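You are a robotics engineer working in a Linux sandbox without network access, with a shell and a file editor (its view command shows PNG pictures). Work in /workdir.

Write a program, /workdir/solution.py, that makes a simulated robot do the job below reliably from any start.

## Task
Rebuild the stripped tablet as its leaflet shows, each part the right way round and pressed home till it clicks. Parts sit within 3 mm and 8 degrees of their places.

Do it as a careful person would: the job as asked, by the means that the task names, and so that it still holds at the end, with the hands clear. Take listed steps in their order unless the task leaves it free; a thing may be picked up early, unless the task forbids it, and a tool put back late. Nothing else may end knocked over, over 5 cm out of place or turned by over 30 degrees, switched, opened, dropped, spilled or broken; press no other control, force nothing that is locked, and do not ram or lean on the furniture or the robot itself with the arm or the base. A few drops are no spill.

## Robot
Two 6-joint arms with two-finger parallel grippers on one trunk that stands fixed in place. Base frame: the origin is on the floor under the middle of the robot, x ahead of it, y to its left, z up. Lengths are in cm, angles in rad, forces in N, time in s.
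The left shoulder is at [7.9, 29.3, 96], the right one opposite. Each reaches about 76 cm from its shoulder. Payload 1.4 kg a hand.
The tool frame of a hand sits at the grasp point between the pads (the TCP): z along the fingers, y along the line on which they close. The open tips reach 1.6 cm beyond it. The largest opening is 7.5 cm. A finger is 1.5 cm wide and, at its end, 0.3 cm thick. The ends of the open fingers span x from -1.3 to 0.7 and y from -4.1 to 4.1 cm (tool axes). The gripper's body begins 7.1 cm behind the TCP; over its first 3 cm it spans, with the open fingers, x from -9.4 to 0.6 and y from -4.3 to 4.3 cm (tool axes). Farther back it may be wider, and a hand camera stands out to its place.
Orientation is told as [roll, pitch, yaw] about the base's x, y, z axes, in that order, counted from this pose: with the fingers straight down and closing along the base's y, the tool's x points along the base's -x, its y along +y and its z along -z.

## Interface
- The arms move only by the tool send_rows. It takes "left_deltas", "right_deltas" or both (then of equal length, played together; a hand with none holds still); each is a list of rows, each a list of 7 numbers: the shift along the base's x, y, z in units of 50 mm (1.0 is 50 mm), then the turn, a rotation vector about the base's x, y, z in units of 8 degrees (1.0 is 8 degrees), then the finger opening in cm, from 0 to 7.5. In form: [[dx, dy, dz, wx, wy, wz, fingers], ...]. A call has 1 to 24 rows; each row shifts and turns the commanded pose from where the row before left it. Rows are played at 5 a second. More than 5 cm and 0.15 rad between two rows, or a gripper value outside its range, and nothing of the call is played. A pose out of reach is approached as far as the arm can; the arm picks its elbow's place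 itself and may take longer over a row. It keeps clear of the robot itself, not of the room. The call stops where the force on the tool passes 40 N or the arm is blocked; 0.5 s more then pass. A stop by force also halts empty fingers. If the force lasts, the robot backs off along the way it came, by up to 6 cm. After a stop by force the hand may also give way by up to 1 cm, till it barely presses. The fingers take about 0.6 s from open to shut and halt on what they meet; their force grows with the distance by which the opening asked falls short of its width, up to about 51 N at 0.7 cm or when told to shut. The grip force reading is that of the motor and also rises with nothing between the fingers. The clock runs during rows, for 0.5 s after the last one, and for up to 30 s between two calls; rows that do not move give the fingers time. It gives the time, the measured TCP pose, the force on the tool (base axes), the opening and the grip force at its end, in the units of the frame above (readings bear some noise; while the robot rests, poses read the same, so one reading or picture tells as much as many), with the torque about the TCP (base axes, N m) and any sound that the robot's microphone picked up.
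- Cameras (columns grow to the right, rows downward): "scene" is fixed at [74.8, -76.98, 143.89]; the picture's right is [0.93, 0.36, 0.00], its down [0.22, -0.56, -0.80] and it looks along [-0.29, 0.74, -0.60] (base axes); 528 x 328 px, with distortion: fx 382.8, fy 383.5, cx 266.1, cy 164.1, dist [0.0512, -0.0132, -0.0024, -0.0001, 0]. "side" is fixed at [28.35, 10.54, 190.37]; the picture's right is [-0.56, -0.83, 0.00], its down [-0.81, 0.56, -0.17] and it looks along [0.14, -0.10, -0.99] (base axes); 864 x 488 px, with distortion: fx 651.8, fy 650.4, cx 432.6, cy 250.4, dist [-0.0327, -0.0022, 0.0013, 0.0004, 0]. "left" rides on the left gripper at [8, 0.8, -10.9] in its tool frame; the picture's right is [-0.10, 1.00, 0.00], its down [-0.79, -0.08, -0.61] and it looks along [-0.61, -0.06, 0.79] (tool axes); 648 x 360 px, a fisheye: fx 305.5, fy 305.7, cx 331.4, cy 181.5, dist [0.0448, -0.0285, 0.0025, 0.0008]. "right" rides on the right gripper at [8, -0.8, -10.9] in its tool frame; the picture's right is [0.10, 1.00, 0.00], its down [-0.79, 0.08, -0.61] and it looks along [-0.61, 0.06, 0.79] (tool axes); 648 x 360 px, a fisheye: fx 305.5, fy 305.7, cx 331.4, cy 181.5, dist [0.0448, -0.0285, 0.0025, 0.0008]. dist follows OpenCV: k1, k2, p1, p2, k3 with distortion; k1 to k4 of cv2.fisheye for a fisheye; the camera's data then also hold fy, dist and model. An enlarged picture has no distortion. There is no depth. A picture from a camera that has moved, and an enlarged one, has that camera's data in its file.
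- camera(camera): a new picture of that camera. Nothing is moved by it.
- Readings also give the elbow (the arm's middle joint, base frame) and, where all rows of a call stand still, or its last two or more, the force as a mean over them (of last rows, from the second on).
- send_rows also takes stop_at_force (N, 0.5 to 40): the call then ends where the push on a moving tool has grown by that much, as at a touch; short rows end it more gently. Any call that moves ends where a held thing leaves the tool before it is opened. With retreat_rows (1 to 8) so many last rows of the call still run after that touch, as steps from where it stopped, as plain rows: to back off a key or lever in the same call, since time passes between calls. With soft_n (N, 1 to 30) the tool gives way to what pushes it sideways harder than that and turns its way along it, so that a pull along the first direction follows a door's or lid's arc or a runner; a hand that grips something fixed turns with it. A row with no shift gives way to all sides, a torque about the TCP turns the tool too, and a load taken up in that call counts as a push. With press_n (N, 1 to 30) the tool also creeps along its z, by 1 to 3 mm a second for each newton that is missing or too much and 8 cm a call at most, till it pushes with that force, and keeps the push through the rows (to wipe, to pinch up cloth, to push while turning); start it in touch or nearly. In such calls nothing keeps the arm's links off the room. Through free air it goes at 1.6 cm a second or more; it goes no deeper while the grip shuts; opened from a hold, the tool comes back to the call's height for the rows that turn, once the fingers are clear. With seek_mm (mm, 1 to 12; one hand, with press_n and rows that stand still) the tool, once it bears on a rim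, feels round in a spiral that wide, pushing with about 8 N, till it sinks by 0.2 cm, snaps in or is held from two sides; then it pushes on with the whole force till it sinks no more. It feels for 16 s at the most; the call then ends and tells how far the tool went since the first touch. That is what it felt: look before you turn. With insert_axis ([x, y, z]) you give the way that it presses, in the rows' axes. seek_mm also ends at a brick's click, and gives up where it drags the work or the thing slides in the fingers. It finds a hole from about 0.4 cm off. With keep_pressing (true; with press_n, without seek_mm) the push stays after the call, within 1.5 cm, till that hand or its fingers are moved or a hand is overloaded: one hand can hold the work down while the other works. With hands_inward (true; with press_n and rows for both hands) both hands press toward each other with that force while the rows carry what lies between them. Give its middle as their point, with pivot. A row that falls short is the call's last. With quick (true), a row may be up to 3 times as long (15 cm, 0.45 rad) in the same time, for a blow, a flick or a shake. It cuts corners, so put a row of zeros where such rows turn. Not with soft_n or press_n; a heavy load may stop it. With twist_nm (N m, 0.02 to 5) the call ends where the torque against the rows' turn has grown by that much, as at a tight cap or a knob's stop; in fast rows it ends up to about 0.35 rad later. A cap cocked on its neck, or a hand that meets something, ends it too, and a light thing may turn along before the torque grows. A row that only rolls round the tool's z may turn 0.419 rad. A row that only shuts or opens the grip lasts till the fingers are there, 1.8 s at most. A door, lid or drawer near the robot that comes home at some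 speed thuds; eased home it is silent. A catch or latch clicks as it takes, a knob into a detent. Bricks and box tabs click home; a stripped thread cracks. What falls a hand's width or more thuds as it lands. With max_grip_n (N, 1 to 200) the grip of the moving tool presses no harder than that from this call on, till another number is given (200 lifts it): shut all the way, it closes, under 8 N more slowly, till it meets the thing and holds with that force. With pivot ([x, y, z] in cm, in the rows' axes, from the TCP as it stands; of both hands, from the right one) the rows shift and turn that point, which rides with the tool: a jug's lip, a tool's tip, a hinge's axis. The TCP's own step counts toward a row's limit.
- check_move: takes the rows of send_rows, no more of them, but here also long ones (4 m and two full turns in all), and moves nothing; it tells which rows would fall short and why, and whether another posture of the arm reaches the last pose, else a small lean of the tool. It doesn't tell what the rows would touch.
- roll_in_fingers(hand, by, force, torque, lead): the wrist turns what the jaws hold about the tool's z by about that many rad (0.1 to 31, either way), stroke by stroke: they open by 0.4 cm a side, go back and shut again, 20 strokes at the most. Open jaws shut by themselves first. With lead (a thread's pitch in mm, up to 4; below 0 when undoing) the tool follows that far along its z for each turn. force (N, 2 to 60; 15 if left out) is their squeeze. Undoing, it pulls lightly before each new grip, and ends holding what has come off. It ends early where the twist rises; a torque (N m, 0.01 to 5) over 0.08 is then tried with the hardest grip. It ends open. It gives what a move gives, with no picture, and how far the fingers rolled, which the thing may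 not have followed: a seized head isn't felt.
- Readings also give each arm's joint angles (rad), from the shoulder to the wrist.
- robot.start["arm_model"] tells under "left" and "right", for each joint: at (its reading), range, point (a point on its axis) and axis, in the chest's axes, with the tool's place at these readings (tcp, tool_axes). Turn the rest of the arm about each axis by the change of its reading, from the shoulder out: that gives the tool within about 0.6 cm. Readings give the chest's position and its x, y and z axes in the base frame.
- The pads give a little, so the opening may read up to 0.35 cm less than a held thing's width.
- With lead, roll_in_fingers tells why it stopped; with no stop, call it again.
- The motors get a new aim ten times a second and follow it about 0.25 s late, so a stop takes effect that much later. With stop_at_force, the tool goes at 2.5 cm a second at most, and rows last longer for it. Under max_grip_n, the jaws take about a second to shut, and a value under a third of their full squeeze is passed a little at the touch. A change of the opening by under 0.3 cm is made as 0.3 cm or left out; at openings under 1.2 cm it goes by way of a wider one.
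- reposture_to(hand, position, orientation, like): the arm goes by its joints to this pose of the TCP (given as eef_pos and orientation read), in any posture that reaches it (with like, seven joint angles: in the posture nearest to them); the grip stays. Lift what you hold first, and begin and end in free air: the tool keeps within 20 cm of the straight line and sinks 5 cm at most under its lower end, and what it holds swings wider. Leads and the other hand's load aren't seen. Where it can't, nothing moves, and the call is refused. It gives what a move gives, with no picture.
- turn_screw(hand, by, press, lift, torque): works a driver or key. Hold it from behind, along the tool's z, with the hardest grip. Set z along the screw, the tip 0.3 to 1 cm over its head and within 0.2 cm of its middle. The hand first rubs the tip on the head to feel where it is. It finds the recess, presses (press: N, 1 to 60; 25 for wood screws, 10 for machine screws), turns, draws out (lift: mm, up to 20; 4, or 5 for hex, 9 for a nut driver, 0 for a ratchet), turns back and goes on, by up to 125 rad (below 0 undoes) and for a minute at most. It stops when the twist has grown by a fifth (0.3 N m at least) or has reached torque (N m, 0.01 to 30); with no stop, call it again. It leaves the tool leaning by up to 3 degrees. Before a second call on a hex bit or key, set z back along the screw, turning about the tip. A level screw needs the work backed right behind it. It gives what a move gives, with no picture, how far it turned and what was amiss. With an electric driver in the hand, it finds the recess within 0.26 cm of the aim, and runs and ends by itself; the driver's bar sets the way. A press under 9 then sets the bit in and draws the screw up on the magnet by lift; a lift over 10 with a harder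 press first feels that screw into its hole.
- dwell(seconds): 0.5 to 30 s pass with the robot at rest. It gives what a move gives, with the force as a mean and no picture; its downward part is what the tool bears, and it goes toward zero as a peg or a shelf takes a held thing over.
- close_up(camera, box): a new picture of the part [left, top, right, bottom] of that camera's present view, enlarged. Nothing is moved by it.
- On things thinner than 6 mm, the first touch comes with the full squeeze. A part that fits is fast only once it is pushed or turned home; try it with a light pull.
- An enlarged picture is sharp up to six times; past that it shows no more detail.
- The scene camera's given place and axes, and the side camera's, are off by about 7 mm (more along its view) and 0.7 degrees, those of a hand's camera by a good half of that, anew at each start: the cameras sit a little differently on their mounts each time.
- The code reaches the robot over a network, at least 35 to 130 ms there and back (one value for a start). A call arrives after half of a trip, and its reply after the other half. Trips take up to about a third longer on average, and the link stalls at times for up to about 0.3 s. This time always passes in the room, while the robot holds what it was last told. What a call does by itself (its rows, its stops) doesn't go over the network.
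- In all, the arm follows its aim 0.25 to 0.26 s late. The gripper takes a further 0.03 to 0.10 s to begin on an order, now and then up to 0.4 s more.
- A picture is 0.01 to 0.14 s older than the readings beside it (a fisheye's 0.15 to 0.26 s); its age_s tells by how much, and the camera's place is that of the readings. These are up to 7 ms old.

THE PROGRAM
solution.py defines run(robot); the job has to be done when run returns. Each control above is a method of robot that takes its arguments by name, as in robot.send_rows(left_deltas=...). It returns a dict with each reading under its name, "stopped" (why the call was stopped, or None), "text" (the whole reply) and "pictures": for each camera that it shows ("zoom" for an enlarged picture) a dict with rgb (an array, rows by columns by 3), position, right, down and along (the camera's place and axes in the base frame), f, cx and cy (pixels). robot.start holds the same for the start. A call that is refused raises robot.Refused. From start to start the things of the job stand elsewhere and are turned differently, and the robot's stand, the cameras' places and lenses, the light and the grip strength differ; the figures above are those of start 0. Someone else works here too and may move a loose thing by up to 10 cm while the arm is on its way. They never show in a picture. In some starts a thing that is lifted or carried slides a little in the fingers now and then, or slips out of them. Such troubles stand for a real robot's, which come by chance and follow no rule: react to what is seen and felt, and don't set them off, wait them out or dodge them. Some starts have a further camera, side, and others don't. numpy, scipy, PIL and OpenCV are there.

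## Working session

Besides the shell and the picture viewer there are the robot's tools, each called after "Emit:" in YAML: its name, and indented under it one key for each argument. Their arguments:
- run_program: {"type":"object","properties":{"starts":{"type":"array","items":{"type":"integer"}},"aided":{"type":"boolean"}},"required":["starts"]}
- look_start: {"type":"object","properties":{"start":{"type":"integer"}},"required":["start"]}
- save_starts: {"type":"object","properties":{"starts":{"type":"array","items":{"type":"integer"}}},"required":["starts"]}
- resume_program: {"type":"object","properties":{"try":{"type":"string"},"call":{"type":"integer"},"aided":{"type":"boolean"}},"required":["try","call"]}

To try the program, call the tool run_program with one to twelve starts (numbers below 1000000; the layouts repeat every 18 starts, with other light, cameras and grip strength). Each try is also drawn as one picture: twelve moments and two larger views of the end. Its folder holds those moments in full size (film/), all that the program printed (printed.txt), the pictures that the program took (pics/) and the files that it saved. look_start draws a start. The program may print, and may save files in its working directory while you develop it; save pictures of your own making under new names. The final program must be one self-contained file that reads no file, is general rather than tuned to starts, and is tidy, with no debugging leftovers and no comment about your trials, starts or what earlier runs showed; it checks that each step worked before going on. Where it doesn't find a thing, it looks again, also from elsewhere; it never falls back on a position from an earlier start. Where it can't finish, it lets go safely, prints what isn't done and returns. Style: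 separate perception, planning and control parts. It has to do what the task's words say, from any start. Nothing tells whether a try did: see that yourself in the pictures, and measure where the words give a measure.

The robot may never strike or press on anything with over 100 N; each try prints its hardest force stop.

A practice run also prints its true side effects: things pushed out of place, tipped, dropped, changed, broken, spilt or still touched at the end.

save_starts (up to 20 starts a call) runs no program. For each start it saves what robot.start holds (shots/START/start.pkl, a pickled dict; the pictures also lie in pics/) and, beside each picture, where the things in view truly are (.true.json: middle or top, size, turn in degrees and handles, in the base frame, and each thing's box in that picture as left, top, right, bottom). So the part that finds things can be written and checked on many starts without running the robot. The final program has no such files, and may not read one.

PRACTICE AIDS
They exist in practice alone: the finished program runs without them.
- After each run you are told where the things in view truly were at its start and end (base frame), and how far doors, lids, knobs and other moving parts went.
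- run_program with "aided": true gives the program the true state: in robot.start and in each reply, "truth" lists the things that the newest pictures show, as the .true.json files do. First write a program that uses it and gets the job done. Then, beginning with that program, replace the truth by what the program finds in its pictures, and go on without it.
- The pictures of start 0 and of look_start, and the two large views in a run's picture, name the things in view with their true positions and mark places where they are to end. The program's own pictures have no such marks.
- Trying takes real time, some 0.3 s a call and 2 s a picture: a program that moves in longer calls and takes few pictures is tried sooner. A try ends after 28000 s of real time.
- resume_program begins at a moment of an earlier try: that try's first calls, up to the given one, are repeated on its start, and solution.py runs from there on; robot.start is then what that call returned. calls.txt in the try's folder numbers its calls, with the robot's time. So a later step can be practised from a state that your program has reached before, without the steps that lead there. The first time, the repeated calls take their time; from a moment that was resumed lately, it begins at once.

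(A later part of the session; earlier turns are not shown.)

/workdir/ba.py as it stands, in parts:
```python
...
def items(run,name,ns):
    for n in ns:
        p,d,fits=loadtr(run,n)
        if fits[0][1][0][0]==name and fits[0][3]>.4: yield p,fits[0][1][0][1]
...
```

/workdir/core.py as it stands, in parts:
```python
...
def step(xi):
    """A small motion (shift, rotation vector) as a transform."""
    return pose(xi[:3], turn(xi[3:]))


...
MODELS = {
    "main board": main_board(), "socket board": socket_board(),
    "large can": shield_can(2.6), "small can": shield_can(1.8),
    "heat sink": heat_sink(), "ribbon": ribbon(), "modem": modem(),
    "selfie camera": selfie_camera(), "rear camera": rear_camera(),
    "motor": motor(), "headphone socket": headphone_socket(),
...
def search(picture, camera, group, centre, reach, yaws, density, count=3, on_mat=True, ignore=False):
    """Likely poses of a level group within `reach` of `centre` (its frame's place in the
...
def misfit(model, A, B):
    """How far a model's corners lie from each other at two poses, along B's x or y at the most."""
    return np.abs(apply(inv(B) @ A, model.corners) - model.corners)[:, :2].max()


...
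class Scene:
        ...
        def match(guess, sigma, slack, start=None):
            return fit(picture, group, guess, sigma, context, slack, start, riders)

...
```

```bash
cd /workdir; sed -n 1,54p src/10_catalogue.py; sed -n 186,284p src/10_catalogue.py
```

```text
# ============================================================================
# Catalogue
# ============================================================================
# A model is a pile of upright prisms in painting order; a print is a prism of
# no height. Its frame lies at the middle of its underside, turned as in the
# leaflet: x to the right, y towards the main board's end, z up.

Block = namedtuple("Block", "outline foot z0 z1 colour shiny")

BLACK, DARK, SILVER, WHITE = (35, 35, 37), (66, 66, 70), (190, 190, 190), (215, 212, 208)
GOLD, ORANGE, RED, YELLOW = (200, 170, 75), (195, 100, 35), (180, 50, 48), (195, 170, 55)
GREEN, BLUE, PURPLE, COPPER = (55, 125, 72), (55, 92, 150), (118, 68, 145), (190, 108, 55)
GREY, WALL, MAT, BENCH = (165, 165, 165), (46, 46, 48), (52, 98, 94), (195, 190, 170)

WALL_TOP = 0.125        # height of the guide walls round a seat


def rounded(x, y, w, h, r=0.0):
    """Anticlockwise outline of a rectangle with rounded corners."""
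    if r == 0:
        return np.array([(x + w / 2, y + h / 2), (x - w / 2, y + h / 2),
                         (x - w / 2, y - h / 2), (x + w / 2, y - h / 2)])
    rx, ry = min(r, w / 2), min(r, h / 2)
    count = 3 if r < 0.2 else 5 if r < 1.5 else 10
    points = []
    for k, (sx, sy) in enumerate(((1, 1), (-1, 1), (-1, -1), (1, -1))):
        for a in np.linspace(k, k + 1, count) * np.pi / 2:
            points.append((x + sx * (w / 2 - rx) + rx * np.cos(a),
                           y + sy * (h / 2 - ry) + ry * np.sin(a)))
    points = np.array(points)
    return points[np.linalg.norm(points - np.roll(points, 1, 0), axis=1) > 1e-6]


def box(x, y, w, h, z0, z1, colour, r=0.0, shiny=False):
    outline = rounded(x, y, w, h, r)
    return Block(outline, outline, z0, z1, colour, shiny)


def mark(x, y, w, h, z, colour, r=0.0, shiny=False):
    return box(x, y, w, h, z, z, colour, r, shiny)


def fence(x, y, w, h, z0, z1, bevel, colour):
    """The bevelled guide walls round a seat; long sides have only their ends walled."""
    walls, outer = [], 0.095 + bevel
    for side, (length, across, order) in itertools.product((-1, 1), ((w, h, 1), (h, w, -1))):
        for at, run in [(0, length)] if length < 2.4 else [(length / 2 - 0.3, 0.6), (0.3 - length / 2, 0.6)]:
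            top, foot = (rounded(*np.add((x, y), (at, side * (across / 2 + outer - thick / 2))[::order]),
                                 *(run, thick)[::order]) for thick in (0.055, 0.055 + bevel))
            walls.append(Block(top, foot, z0, z1, colour, False))
    return walls


    posts = [box(0, sy * 2.62, 2.0, 0.8, 1.05, 2.38, ORANGE, 0.1) for sy in (-1, 1)]
    return Model([box(0, 0, 24, 16, 0, top, DARK, 1.2), *feet, mark(-11.13, 7.1, 1.2, 1.2, 0.99, ORANGE, 0.4),
                  mark(-9.2, 5.71, 1.7, 1.72, 1.02, (140, 140, 140), 0.85),
                  mark(-9.2, 5.71, 1.3, 1.3, 1.04, BLACK, 0.65),
                  mark(0, 0, 6.86, 6.86, 0.99, (40, 40, 43), 3.42), *posts,
                  box(0, 0, 2.36, 6.18, 2.38, 3.11, ORANGE, 0.2)], top)


MODELS = {
    "main board": main_board(), "socket board": socket_board(),
    "large can": shield_can(2.6), "small can": shield_can(1.8),
    "heat sink": heat_sink(), "ribbon": ribbon(), "modem": modem(),
    "selfie camera": selfie_camera(), "rear camera": rear_camera(),
    "motor": motor(), "headphone socket": headphone_socket(),
    "antenna": antenna(), "speaker": speaker(), "battery": battery(), "cover": cover(),
}

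# Parts that look the same after this much of a turn.
SYMMETRY = {"large can": np.pi, "small can": np.pi, "heat sink": np.pi, "motor": 0.01}

# How a part is handled: the height of the fingertips above its underside, the size of what
# they close on, where it is pressed home, and along which axis its seat leaves them no room.
Handling = namedtuple("Handling", "tips size spots cramped", defaults=(None, ((0, 0),), None))
HANDLING = {
    "main board": Handling(-0.12), "socket board": Handling(-0.12, spots=((0, -0.4),), cramped=1),
    "large can": Handling(-0.12), "small can": Handling(-0.12), "heat sink": Handling(-0.12),
    "ribbon": Handling(0.0, spots=((0, 0), (0, 5.0), (0, -5.0))),
    "modem": Handling(-0.06), "selfie camera": Handling(0.14), "rear camera": Handling(0.25),
    "motor": Handling(0.0), "headphone socket": Handling(0.17), "antenna": Handling(0.15),
    "speaker": Handling(0.25), "battery": Handling(0.24),
    "cover": Handling(1.9, (2.36, 6.18), ((0, 0), (-8, -3), (8, 3))),
}

# The leaflet's steps in order: the kind of part, the middle of its underside
# in the shell (whose frame lies on its floor), and the colour that marks it.
# Those of ON_MAIN_BOARD follow that board's play in its own seat.
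Seat = namedtuple("Seat", "kind at colour")
SEATS = [
    Seat("main board", (0, 5.4, 0), GREEN), Seat("socket board", (0, -6.6, 0), BLUE),
    Seat("large can", (-1.4, 6.0, 0.23), None), Seat("small can", (1.8, 6.0, 0.23), None),
    Seat("heat sink", (0, 6.0, 0.55), None),
    Seat("ribbon", (0, -1.05, 0.27), None),
    Seat("modem", (-9.4, 1.4, 0), WHITE), Seat("selfie camera", (-6.4, 6.2, 0), PURPLE),
    Seat("rear camera", (-9.2, 5.6, 0), BLACK),
    Seat("motor", (8.4, -1.0, 0), RED), Seat("headphone socket", (10.6, 0.2, 0), GREEN),
    Seat("antenna", (7.4, 6.6, 0), (205, 190, 145)), Seat("antenna", (9.6, 3.6, 0), (205, 190, 145)),
    Seat("speaker", (-9.2, -5.0, 0), BLACK), Seat("speaker", (9.2, -5.0, 0), BLACK),
    Seat("battery", (-4.0, -1.2, 0), YELLOW), Seat("battery", (4.0, -1.2, 0), YELLOW),
    Seat("cover", (0, 0, 0.13), None),
]
ON_MAIN_BOARD = "large can", "small can", "heat sink"

PROUD = 0.11            # a part stands this far above its seat till it clicks
MAT_TOP = 74.2          # height of the work mat
MAT_THICKNESS = 0.2
MAT_MIDDLE, MAT_HALF = (0, 1), (44, 19)     # the mat's extent round the place where the shell is laid out
SHELL_FLOOR = 0.35      # the shell's floor above the mat
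TRAY_FLOOR = 0.45       # a tray's floor above the mat
PEDESTAL = 0.72         # a part on its pedestal above the tray's floor


def shell():
    blocks = [box(0, 0, 24, 16, -SHELL_FLOOR, 0.13, WALL, 1.2), mark(0, 0, 23.56, 15.56, 0.02, GREY, 1.0)]
    for seat in SEATS:
        if seat.colour:
            (x, y, _), (w, h, _) = seat.at, MODELS[seat.kind].size
            blocks += [mark(x, y, 0.6 * w, 0.6 * h, 0, seat.colour), *fence(x, y, w, h, 0, WALL_TOP, 0.095, WALL)]
    for side in (-1, 1):        # the clips for the cover
        blocks += [box(side * 11.68, y, 0.2, 1.0, 0, 0.32, WALL) for y in (-2.18, 5.82)]
        blocks += [box(side * 5.54, y, 1.0, 0.2, 0, 0.32, WALL) for y in (-7.7, 7.67)]
    return Model(blocks, -9)


def tray(rows):
    """A tray's model and its pedestals as (kind, x, y); parts lie 3 cm apart in centred rows."""
    sizes = [np.array([MODELS[kind].size[:2] for kind in row]) for row in rows]
    widths = [s[:, 0].sum() + 3 * (len(s) - 1) for s in sizes]
    depth = sum(s[:, 1].max() + 3 for s in sizes) - 3
    blocks, places = [box(0, 0, max(widths) + 1.6, depth + 1.6, -0.33, 0, GREY, 0.5)], []
    y = -depth / 2
    for row, size, width in zip(rows, sizes, widths):
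        x, middle = -width / 2, y + size[:, 1].max() / 2
        for kind, (w, h) in zip(row, size):
            places.append((kind, x + w / 2, middle))
            foot = max(w - 1, 0.7 * w), max(h - 1, 0.7 * h)
            blocks.append(box(x + w / 2, middle, *foot, 0, PEDESTAL - 0.05, (58, 98, 138)))
            x += w + 3
        y += size[:, 1].max() + 3
    return Model(blocks, -9), places


MODELS["shell"] = shell()
TRAYS = {}
MODELS["large tray"], TRAYS["large tray"] = tray([
    ["large can", "small can", "heat sink", "modem"], ["main board", "socket board", "motor"],
    ["battery", "battery", "ribbon"]])
MODELS["small tray"], TRAYS["small tray"] = tray([
    ["rear camera", "selfie camera", "headphone socket", "antenna"], ["speaker", "speaker", "antenna"]])
```

```bash
cd /workdir; cat > t60.py <<'EOF'
import re,glob,sys,collections,numpy as np
from core import *
st=collections.defaultdict(list)
for r in sorted(sum([glob.glob('runs/%s_*'%a) for a in sys.argv[1:]],[])):
    kind=None; final=False; landed=None; route=''
    for l in open(r+'/log.txt'):
        m=re.match(r'\s*(\d+)\s+[\d.]+\s+(.*)',l)
        if not m: continue
        x=m[2]
        if '== fit' in x: kind=x.split('== fit ')[1].split(' pics')[0]
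        if x.startswith('route'): final='final' in x; route=x
        v=lambda: np.array(re.search(r'\[(.*?)\]',x)[1].split(),float)
        if x.startswith('landed'): landed=(v(),x.split(']')[1])
        if x.startswith('lies') and final and kind:
            mod=MODELS[kind]; sl=1.5 if kind in('heat sink','ribbon','cover') else 1
            off=misfit(mod,step(v()),np.eye(4))/sl
            st[kind].append(off)
            if off>.135: print(r[5:],m[1],kind,'lies',v()[[0,1,2,5]],'landed',landed[0][[0,1,2,5]],landed[1],re.search(r'pitch \d+',route)[0],re.search(r'w [\d.]+',route)[0])
for k,v in st.items(): print(k,len(v),'%.3f'%np.median(v),np.mean(np.array(v)>.135).round(2))
EOF
python t60.py 033 034 035 036
```

```text
Traceback (most recent call last):
  File "/workdir/t60.py", line 6, in <module>
    for l in open(r+'/log.txt'):
             ~~~~^^^^^^^^^^^^^^
FileNotFoundError: [Errno 2] No such file or directory: 'runs/033_start46/log.txt'
```

```bash
cd /workdir; ls runs | cut -d_ -f1 | uniq -c | tail -12; python t60.py 031 032 034 035 036 2>&1 | cut -c1-190; df -h /workdir | tail -1
```

```text
      2 025
      6 026
      1 027
      1 028
      2 029
      6 030
     12 031
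     12 032
      2 033
     12 034
     12 035
     12 036
031_start38 238 main board lies [-0.005  0.038  0.     0.027] landed [ 0.015 -0.037  0.105 -0.   ]  gap 0.08 drop 0.21 pitch 20 w 4.0
031_start39 309 main board lies [-0.133  0.223  0.     0.001] landed [-0.006  0.004  0.007  0.001]  gap -0.03 drop 0.04 pitch 20 w 4.0
031_start39 402 socket board lies [-0.004 -0.021  0.     0.354] landed [ 0.04  -0.026 -0.077 -0.   ]  gap -0.10 drop 0.21 pitch 10 w 1.6
031_start39 1091 antenna lies [ 0.134  0.004  0.    -0.011] landed [ 0.042  0.003 -0.082  0.012]  gap -0.08 drop 0.00 pitch 28 w 1.0
031_start40 225 large can lies [ 0.152  0.496  0.    -0.003] landed [ 0.004  0.033  0.156 -0.001]  gap 0.13 drop 0.00 pitch 20 w 2.2
031_start47 316 socket board lies [-0.036  0.011  0.     0.121] landed [ 0.014 -0.029  0.025 -0.002]  gap -0.03 drop 0.00 pitch 10 w 1.6
031_start47 391 socket board lies [-0.028 -0.026  0.     0.241] landed [ 0.014 -0.005  0.016 -0.006]  gap -0.02 drop 0.06 pitch 10 w 1.6
031_start47 422 socket board lies [ 0.021 -0.043  0.    -0.334] landed [ 0.02  -0.033 -0.011 -0.001]  gap -0.03 drop 0.02 pitch 10 w 1.6
031_start47 476 socket board lies [-0.1    0.19   0.     0.007] landed [ 0.022 -0.044  0.027 -0.001]  gap 0.02 drop 0.00 pitch 10 w 1.6
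031_start47 531 socket board lies [ 0.019 -0.287  0.    -0.128] landed [ 0.024 -0.01   0.076 -0.001]  gap 0.07 drop 0.06 pitch 10 w 1.6
031_start47 562 socket board lies [-0.004 -0.01   0.    -0.308] landed [-0.006 -0.012 -0.033  0.002]  gap -0.06 drop 0.05 pitch 10 w 1.6
031_start47 600 socket board lies [ 0.024 -0.016  0.    -0.323] landed [ 0.003 -0.005 -0.033  0.005]  gap -0.06 drop 0.05 pitch 10 w 1.6
031_start47 1352 antenna lies [ 0.014 -0.157  0.     0.006] landed [ 0.024 -0.001 -0.105  0.006]  gap -0.11 drop 0.00 pitch 34 w 2.8
031_start48 233 main board lies [ 0.042 -0.014  0.    -0.032] landed [-0.002  0.055  0.019 -0.003]  gap -0.02 drop 0.21 pitch 28 w 4.0
031_start49 1354 battery lies [0.043 0.046 0.    0.029] landed [-0.001  0.06   0.03   0.001]  gap 0.01 drop 0.00 pitch 20 w 5.6
031_start50 171 socket board lies [-0.03   0.037  0.     0.128] landed [ 0.003 -0.004  0.087 -0.002]  gap 0.08 drop 0.07 pitch 20 w 1.6
031_start50 213 socket board lies [ 0.014  0.381  0.    -0.002] landed [-0.024 -0.036  0.009 -0.003]  gap -0.01 drop 0.04 pitch 10 w 1.6
031_start50 250 socket board lies [0.005 0.376 0.    0.011] landed [-0.026 -0.038 -0.02  -0.005]  gap -0.04 drop 0.07 pitch 10 w 1.6
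031_start50 283 socket board lies [-0.002 -0.018  0.    -0.266] landed [-0.017 -0.044 -0.005 -0.003]  gap -0.04 drop 0.05 pitch 10 w 1.6
031_start50 322 socket board lies [ 0.004 -0.035  0.052 -0.296] landed [-0.011 -0.051 -0.083 -0.004]  gap -0.11 drop 0.14 pitch 10 w 1.6
031_start50 356 socket board lies [-1.031  0.948  0.046  1.034] landed [-0.017 -0.05  -0.129 -0.007]  gap -0.14 drop 0.19 pitch 10 w 1.6
031_start50 390 socket board lies [ 0.     0.026  0.    -0.129] landed [-0.019 -0.037  0.03  -0.001]  gap 0.02 drop 0.00 pitch 10 w 1.6
031_start51 136 main board lies [ 0.065  0.233  0.    -0.004] landed [ 0.04  -0.044  0.016 -0.002]  gap -0.02 drop 0.00 pitch 28 w 4.0
032_start46 326 small can lies [-0.198  0.159  0.     0.001] landed [-0.099  0.089 -0.01  -0.   ]  gap -0.04 drop 0.33 pitch 20 w 2.2
032_start55 1066 battery lies [0.04  0.023 0.    0.029] landed [-0.025 -0.015  0.132 -0.001]  gap 0.12 drop 0.00 pitch 28 w 5.6
032_start57 834 headphone socket lies [-0.115 -0.016  0.     0.076] landed [ 0.03   0.015 -0.09  -0.012]  gap -0.10 drop 0.00 pitch 28 w 1.0
032_start57 949 antenna lies [ 0.147  0.009  0.    -0.013] landed [-0.004 -0.005 -0.101 -0.009]  gap -0.11 drop 0.00 pitch 28 w 1.0
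032_start67 1227 battery lies [0.04  0.045 0.    0.029] landed [-0.031  0.026  0.026  0.   ]  gap -0.01 drop 0.00 pitch 20 w 5.6
032_start71 720 headphone socket lies [-0.137  0.079  0.    -0.102] landed [ 0.016  0.031 -0.096 -0.002]  gap -0.11 drop 0.00 pitch 28 w 1.0
034_start48 539 ribbon lies [-0.033 -0.067  0.     0.116] landed [ 0.052 -0.047  0.044 -0.   ]  gap 0.03 drop 0.00 pitch 38 w 1.4
034_start48 923 antenna lies [ 0.016 -0.145  0.    -0.006] landed [ 0.019  0.009 -0.104 -0.011]  gap -0.12 drop 0.00 pitch 28 w 2.8
034_start66 740 rear camera lies [-0.007  0.05   0.    -0.177] landed [ 0.005 -0.069  0.018  0.002]  gap -0.00 drop 0.00 pitch 10 w 1.4
034_start67 822 headphone socket lies [ 0.182  0.217  0.    -0.012] landed [0.044 0.054 0.158 0.001]  gap 0.15 drop 0.00 pitch 20 w 1.6
034_start67 1144 battery lies [-0.078 -0.216  0.    -0.009] landed [-0.035 -0.089 -0.088 -0.004]  gap -0.11 drop 0.00 pitch 20 w 5.6
034_start72 517 ribbon lies [-0.026 -0.04   0.     0.108] landed [ 0.032 -0.007 -0.051 -0.002]  gap -0.06 drop 0.00 pitch 34 w 1.4
034_start74 285 main board lies [-0.009  0.046  0.     0.095] landed [0.013 0.    0.037 0.   ]  gap 0.02 drop 0.35 pitch 10 w 4.0
034_start74 607 ribbon lies [-0.02  -0.076  0.     0.138] landed [ 0.049 -0.006  0.005  0.   ]  gap -0.05 drop 0.00 pitch 28 w 1.4
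034_start74 738 selfie camera lies [ 0.    -0.137  0.    -0.008] landed [ 0.013 -0.001 -0.094  0.008]  gap -0.10 drop 0.00 pitch 28 w 1.1
034_start81 304 small can lies [-0.234  0.155  0.    -0.001] landed [-0.054  0.037 -0.005  0.007]  gap -0.01 drop 0.32 pitch 10 w 2.2
035_start75 977 antenna lies [ 0.152  0.009  0.    -0.016] landed [-0.019 -0.015 -0.111 -0.008]  gap -0.11 drop 0.00 pitch 28 w 1.0
035_start75 1222 battery lies [ 0.035  0.052  0.    -0.028] landed [-0.042  0.021  0.119 -0.006]  gap 0.04 drop 0.00 pitch 20 w 5.6
035_start77 700 headphone socket lies [ 0.135  0.018  0.    -0.007] landed [-0.004  0.047 -0.1    0.006]  gap -0.10 drop 0.00 pitch 28 w 1.0
035_start79 440 ribbon lies [-0.001 -0.125  0.     0.062] landed [-0.023 -0.058  0.004  0.006]  gap -0.04 drop 0.00 pitch 10 w 1.4
035_start83 587 small can lies [ 0.06   0.261  0.    -0.005] landed [ 0.051  0.076  0.052 -0.002]  gap 0.05 drop 0.06 pitch 34 w 1.8
035_start83 619 small can lies [-0.047 -0.175  0.     0.002] landed [-0.049 -0.07  -0.051  0.007]  gap -0.06 drop 0.00 pitch 28 w 1.8
035_start83 1247 antenna lies [ 0.026 -0.127  0.     0.012] landed [ 0.033 -0.029 -0.067  0.012]  gap -0.07 drop 0.00 pitch 20 w 2.8
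035_start85 989 antenna lies [-0.002 -0.207  0.    -0.007] landed [ 0.025  0.003 -0.142  0.003]  gap -0.16 drop 0.00 pitch 28 w 2.8
035_start90 608 ribbon lies [ 0.015 -0.045  0.    -0.037] landed [-0.02  -0.048  0.059  0.001]  gap 0.04 drop 0.00 pitch 34 w 1.4
035_start92 493 ribbon lies [ 0.006 -0.055  0.    -0.038] landed [-0.018  0.048 -0.011  0.002]  gap -0.07 drop 0.00 pitch 28 w 1.4
035_start92 583 modem lies [ 0.037 -0.139  0.    -0.006] landed [ 0.031 -0.019  0.028  0.007]  gap 0.02 drop 0.03 pitch 34 w 2.2
036_start101 589 ribbon lies [ 0.016 -0.063  0.    -0.097] landed [-0.013 -0.073  0.053  0.004]  gap 0.02 drop 0.00 pitch 28 w 1.4
036_start101 966 antenna lies [ 0.02  -0.17   0.    -0.005] landed [ 0.019 -0.036 -0.069 -0.001]  gap -0.08 drop 0.00 pitch 34 w 2.8
036_start107 1157 battery lies [-0.045  0.033  0.    -0.047] landed [ 0.003 -0.002  0.039  0.002]  gap 0.01 drop 0.00 pitch 28 w 5.6
036_start83 505 ribbon lies [ 0.031 -0.074  0.    -0.239] landed [-0.036 -0.012  0.025  0.001]  gap -0.03 drop 0.00 pitch 28 w 1.4
036_start83 975 antenna lies [ 0.025 -0.126  0.     0.008] landed [ 0.029 -0.022 -0.088  0.003]  gap -0.11 drop 0.00 pitch 20 w 2.8
036_start84 187 socket board lies [-0.022  0.24   0.     0.003] landed [-0.016  0.094  0.122 -0.   ]  gap 0.11 drop 0.34 pitch 34 w 4.4
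036_start84 273 socket board lies [ 0.022  0.039  0.    -0.132] landed [-0.033 -0.043  0.08  -0.   ]  gap 0.05 drop 0.04 pitch 10 w 1.6
036_start84 311 socket board lies [ 0.005  0.021  0.    -0.14 ] landed [-0.017 -0.033  0.002 -0.002]  gap -0.01 drop 0.06 pitch 10 w 1.6
036_start84 555 heat sink lies [ 0.149  0.17   0.    -0.117] landed [0.066 0.057 0.269 0.022]  gap 0.24 drop 0.00 pitch 20 w 5.6
036_start93 768 headphone socket lies [-0.172  0.035  0.    -0.021] landed [ 0.033  0.041 -0.082 -0.006]  gap -0.09 drop 0.00 pitch 34 w 1.0
036_start93 906 antenna lies [ 0.142  0.011  0.    -0.003] landed [-0.027  0.001 -0.123  0.007]  gap -0.13 drop 0.00 pitch 28 w 1.0
036_start95 277 small can lies [-0.213  0.2    0.     0.004] landed [-0.071  0.083  0.155 -0.   ]  gap 0.14 drop 0.22 pitch 20 w 1.8
036_start96 164 main board lies [-0.009  0.034  0.    -0.025] landed [ 0.068 -0.03  -0.068  0.   ]  gap -0.12 drop 0.32 pitch 28 w 4.0
036_start96 1131 battery lies [-0.014  0.2    0.    -0.01 ] landed [-0.013  0.072  0.009 -0.004]  gap -0.01 drop 0.00 pitch 34 w 5.6
main board 61 0.041 0.1
socket board 77 0.041 0.23
large can 60 0.030 0.02
small can 63 0.046 0.08
heat sink 59 0.038 0.02
ribbon 66 0.085 0.12
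modem 59 0.031 0.02
selfie camera 58 0.039 0.02
rear camera 59 0.039 0.02
motor 58 0.036 0.0
headphone socket 59 0.048 0.08
antenna 115 0.055 0.09
speaker 116 0.020 0.0
battery 117 0.033 0.06
cover 59 0.029 0.0
/dev/vda        252G   26G   56G  32% /
```

```bash
cd /workdir; cat src/40_arm.py; cat ed.py; sed -n 286,297p runs/036_start95/calls.txt | cut -c1-200
```

```text
# ============================================================================
# Control
# ============================================================================

PLAY = np.array([0.010, 0.028, 0.015, 0.019, 0.019, 0.014])     # how far a sliding joint trails its aim
BACKLASH = np.array([0.0027, 0, 0, 0, 0, 0])                    # how far a link may stay behind its motor
SHOULDER = np.eye(6)[1]                                         # the joint that raises and lowers the arm
CLOSE_VIEW = [200, 10, 460, 200]                                # the fingertips and what lies round them


class Ear:
    """What the microphone has told since a part was taken in hand."""

    def __init__(self):
        self.forget()

    def forget(self):
        self.clicks = 0
        self.latched = False    # the part has clicked and not popped loose since
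        self.strays = 0         # pops that must have come from other parts

    def listen(self, reply):
        for line in re.findall(r"^heard.*", reply.get("text", ""), re.MULTILINE):
            for sound in re.findall(r"snap|click|pop", line):
                self.clicks += sound != "pop"
                self.strays += sound == "pop" and not self.latched
                self.latched = sound != "pop"
            LOG("   HEARD", line)  # DEV


class Arm:
    """One arm, steered joint by joint so that each joint's friction can be made up for."""

    def __init__(self, robot, side, ear):
        self.robot, self.side, self.ear = robot, side, ear
        self.chain = Chain(robot.start, side)
        self.belief = Belief(self.chain)
        self.q = None
        self.read(robot.start)
        self.command, self.aim, self.opening = self.tool, self.q, OPEN
        self.told_mount = inv(self.tool) @ Picture(robot.start["pictures"][side]).told
        self.mount = inv(HAND) @ self.told_mount
        self.play = np.array([PLAY, PLAY])      # going up, going down
        self.parked = self.relaxed = False

    # -- readings

    def read(self, reply):
        """Take in the sounds, and the joint angles sharpened by the finer reading of the tool's pose."""
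        self.ear.listen(reply)
        q, position, angles, self.width = (np.array(reply[f"{self.side}_{name}"], float)
                                           for name in ("joint angles", "eef_pos", "orientation", "width"))
        q, R = q[JOINTS], Rotation.from_euler("xyz", angles).as_matrix() @ DOWN
        now, scale = self.chain.forward(q), np.repeat([0.1, 1.0], 3)
        error = np.r_[position - now[:3, 3], rotvec(R @ now[:3, :3].T)] * scale
        J = self.chain.jacobian(q) * scale[:, None]
        self.update(q + np.linalg.solve(J.T @ J + np.eye(6), J.T @ error))

    def update(self, q):
        self.q = q if self.q is None else np.clip(self.q, q - BACKLASH, q + BACKLASH)
        self.tool = self.chain.forward(self.q)

    def hand(self, anchor):
        return self.belief.hand(self.q, anchor)

    def camera(self, anchor):
        return self.hand(anchor) @ self.mount

    def picture(self, view=CLOSE_VIEW):
        reply = self.robot.close_up(camera=self.side, box=view)
        self.ear.listen(reply)
        picture = Picture(reply["pictures"]["zoom"])
        self.update(self.chain.solve(picture.told @ inv(self.told_mount)))
        hide_hand(picture, self.mount, self.width)
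        return picture

    def lever(self, anchor, point):
        """Shift of a point (in the hand's frame) per radian of each joint."""
        wrist = apply(inv(self.chain.tool @ HAND), self.chain.wrist)
        reach = self.hand(anchor)[:3, :3] @ (point - wrist)
        return self.chain.lever(self.q, apply(self.tool @ HAND, wrist) + reach)

    # -- raw motion

    def play_rows(self, rows, **options):
        """Returns what cut the rows short, if anything did."""
        try:
            reply = self.robot.send_rows(**{f"{self.side}_deltas": rows}, **options)
        except self.robot.Refused as refusal:
            return str(refusal)
        self.read(reply)
        short = [line for line in reply["text"].splitlines() if "out of reach" in line]
        return reply["stopped"] or " ".join(short)

    def send(self, aims, **options):
        """Play joint aims, one a row."""
        rows, stride = [], 2.95 if options.get("quick") else 0.98
        aims = self.chain.within(aims, 0.015)
        for aim in aims:
            T = self.chain.forward(aim)
            shift, spin = T[:3, 3] - self.command[:3, 3], rotvec(T[:3, :3] @ self.command[:3, :3].T)
            count = int(max(np.linalg.norm(shift) / 5, np.linalg.norm(spin) / 0.15) / stride) + 1
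            rows += [(np.r_[shift / 5, np.degrees(spin) / 8] / count).tolist() + [self.opening]] * count
            self.command = T
        self.aim, self.relaxed = aims[-1], False
        before = self.q  # DEV
        for first in range(0, len(rows), 24):
            trouble = self.play_rows(rows[first:first + 24], **options)
            if trouble:
                self.recover()
                raise Setback(trouble)
        MOTION(self, before, aims)  # DEV

    def recover(self):
        """After a stop the command is lost: draw back and set it anew."""
        for _ in range(3):
            outward = (self.tool[:3, 3] - self.chain.points[0]) * (1, 1, 0)
            away = unit(unit(outward) * np.clip((38 - np.linalg.norm(outward)) / 25, -0.6, 0.6) + (0, 0, 1))
            self.play_rows([[*(0.25 * away).tolist(), 0, 0, 0, self.opening]] * 4)
            if self.reposture(self.chain.within(self.chain.inverse(pose(away) @ self.tool)[0], 0.15)):
                return
        self.command = self.tool

    def reposture(self, q):
        """Go to joint angles in one swing; this also tells where the command stands."""
        T = self.chain.forward(q)
        angles = Rotation.from_matrix(T[:3, :3] @ DOWN).as_euler("xyz")
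        try:
            reply = self.robot.reposture_to(hand=self.side, position=T[:3, 3].tolist(), orientation=angles.tolist(),
                                            like=np.insert(self.q, 2, 0).tolist())
        except self.robot.Refused:
            return False
        self.read(reply)
        self.aim, self.command, self.relaxed = q, T, False
        return not reply["stopped"]

    def synchronise(self):
        """Set the command anew: hard pushes and the other arm's stops shift it unannounced."""
        self.reposture(self.chain.within(self.rest(), 0.03))

    def fingers(self, opening, **options):
        """Open or shut the fingers, in a row of their own so that it lasts till they are there."""
        if not self.relaxed and np.abs(self.rest() - self.aim).max() > 0.003:
            self.relax()
        self.opening = float(np.clip(opening, 0, OPEN))
        self.send([self.aim], **options)

    # -- motion that makes up for friction

    def lead(self, direction):
        """How far the aim must run ahead of joints that are to move that way, or to stay."""
        return np.where(direction > 0, self.play[0], np.where(direction < 0, -self.play[1], (self.play[0] - self.play[1]) / 2))

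    def rest(self):
        """The aim at which no joint is urged either way."""
        return self.q + self.lead(np.zeros(6))

    def follow(self, path, load=None):
        """Move through joint angles, one a row, and come to rest at the last.
        `load` is added to the aims; without one the move also measures the friction."""
        path = np.array([self.q, *path])
        direction, aims, run = np.zeros(6), [], np.zeros(6)
        for k in range(1, len(path)):
            ahead = path[min(k + 2, len(path) - 1)] - path[k - 1]
            turning = np.where(np.abs(ahead) > 0.003, np.sign(ahead), direction)
            run = np.where(turning == direction, run, 0) + np.abs(path[k] - path[k - 1])
            direction = turning
            aims.append(path[k] + self.lead(direction) + (0 if load is None else load))
        self.send(aims + aims[-1:])
        if load is None:
            self.learn(direction * (run > 0.015))

    def learn(self, direction):
        """Take note of how far the joints that have just slid freely stay behind their aims."""
        lag = np.clip((self.aim - self.q) * direction, 0.2 * PLAY, 2.5 * PLAY)
        for row, way in enumerate((1, -1)):
            self.play[row] += np.where(direction == way, 0.35 * (lag - self.play[row]), 0)

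    def line(self, start, end, pace):
        """Joint angles from start to end, eased, with the tool's height changing evenly
        and its camera clear of the robot."""
        A, B = self.chain.forward(start), self.chain.forward(end)
        length = max(np.linalg.norm(B[:3, 3] - A[:3, 3]) / pace, np.abs(end - start).max() / 0.11)
        path = []
        for share in np.linspace(0, 1, int(1.25 * length) + 3)[1:-1]:
            share = 0.5 * share + 0.25 * (1 - np.cos(np.pi * share))
            T = self.chain.forward(start + share * (end - start))
            T[2, 3] = A[2, 3] + share * (B[2, 3] - A[2, 3])
            T[:2, 3] += unit(T[:2, 3] - self.chain.points[0, :2]) * max(0, -1 - self_clearance(T))
            path.append(self.chain.inverse(T)[0])
        return path + [end]

    def glide(self, goal, pace=1.5, load=None):
        self.follow(self.line(self.q, goal, pace), load)

    def travel(self, above, goal, pace=4.0):
        """Straight up to one posture and across to another."""
        rise = self.line(self.q, above, 2.0) if np.abs(above - self.q).max() > 0.004 else []
        self.follow(rise + self.line(above, goal, pace))

    def nudge(self, steps):
        """Turn stuck wrist joints by a few milliradians with short pulses."""
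        if np.abs(steps).max() > 0.024:
            steps = steps * (np.abs(steps) > 0.008)
            return self.follow([self.q + steps / 2, self.q + steps])
        way, count = np.sign(steps) * (np.abs(steps) > 0.0008), int(np.abs(steps).max() / 0.008) + 1
        self.send([self.q + self.lead(way) + way * (0.007 + 2.8 * np.abs(steps) / count), self.rest()] * count)

    def sink(self, depth, touching=False):
        """Lower the tool (or raise it) by the shoulder alone, while friction holds the other joints.
        Unless it may be touching something, it goes on till it has got there. Returns how far it sank."""
        rate, height = -self.chain.jacobian(self.q)[2, 1], self.tool[2, 3]
        goal, way = self.q[1] + depth / rate, np.sign(depth / rate) * SHOULDER
        for _ in range(1 if touching else 4):
            start, run = self.q + self.lead(way), (goal - self.q[1]) * SHOULDER
            start += way * max(0, way @ (self.aim - start))
            before, count = self.q, int(abs(run[1] * rate) / 0.35) + 2
            self.send([start + run * min(1, k / count) for k in range(1, count + 2)])
            if not touching and way @ (self.q - before) > 0.004:
                self.learn(way)
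            if (goal - self.q[1]) * way[1] * abs(rate) < 0.12 + 0.15 * abs(depth):
                break
        self.relax()
        return height - self.tool[2, 3]

    def dwell(self, seconds):
        self.read(self.robot.dwell(seconds=seconds))

    def relax(self):
        """Take the urge off the joints, so that none slips on later."""
        self.send([self.rest()])
        self.relaxed = True

    def ramp(self, aim, count):
        self.send([self.aim + (aim - self.aim) * min(1, k / count) for k in range(1, count + 2)])
def sub(name,old,new,count=1):
    import glob
    p=glob.glob('/workdir/src/%s*.py'%name)[0]; s=open(p).read()
    assert s.count(old)>=1,('MISSING',name,old[:70])
    assert count!=1 or s.count(old)==1,('AMBIGUOUS',name,old[:70])
    open(p,'w').write(s.replace(old,new))
def between(name,start,end,new):
    import glob
    p=glob.glob('/workdir/src/%s*.py'%name)[0]; s=open(p).read()
    i=s.index(start); j=s.index(end,i+1) if end else len(s)
    open(p,'w').write(s[:i]+new+s[j:])
286 396.3 s send_rows
287 398.1 s send_rows
288 398.2 s close_up
289 399.8 s send_rows
290 401.2 s send_rows
291 402.1 s reposture_to
292 402.9 s send_rows
293 403.8 s send_rows
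294 404.8 s reposture_to
295 408.9 s send_rows
296 409.1 s close_up
297 414.9 s reposture_to
```

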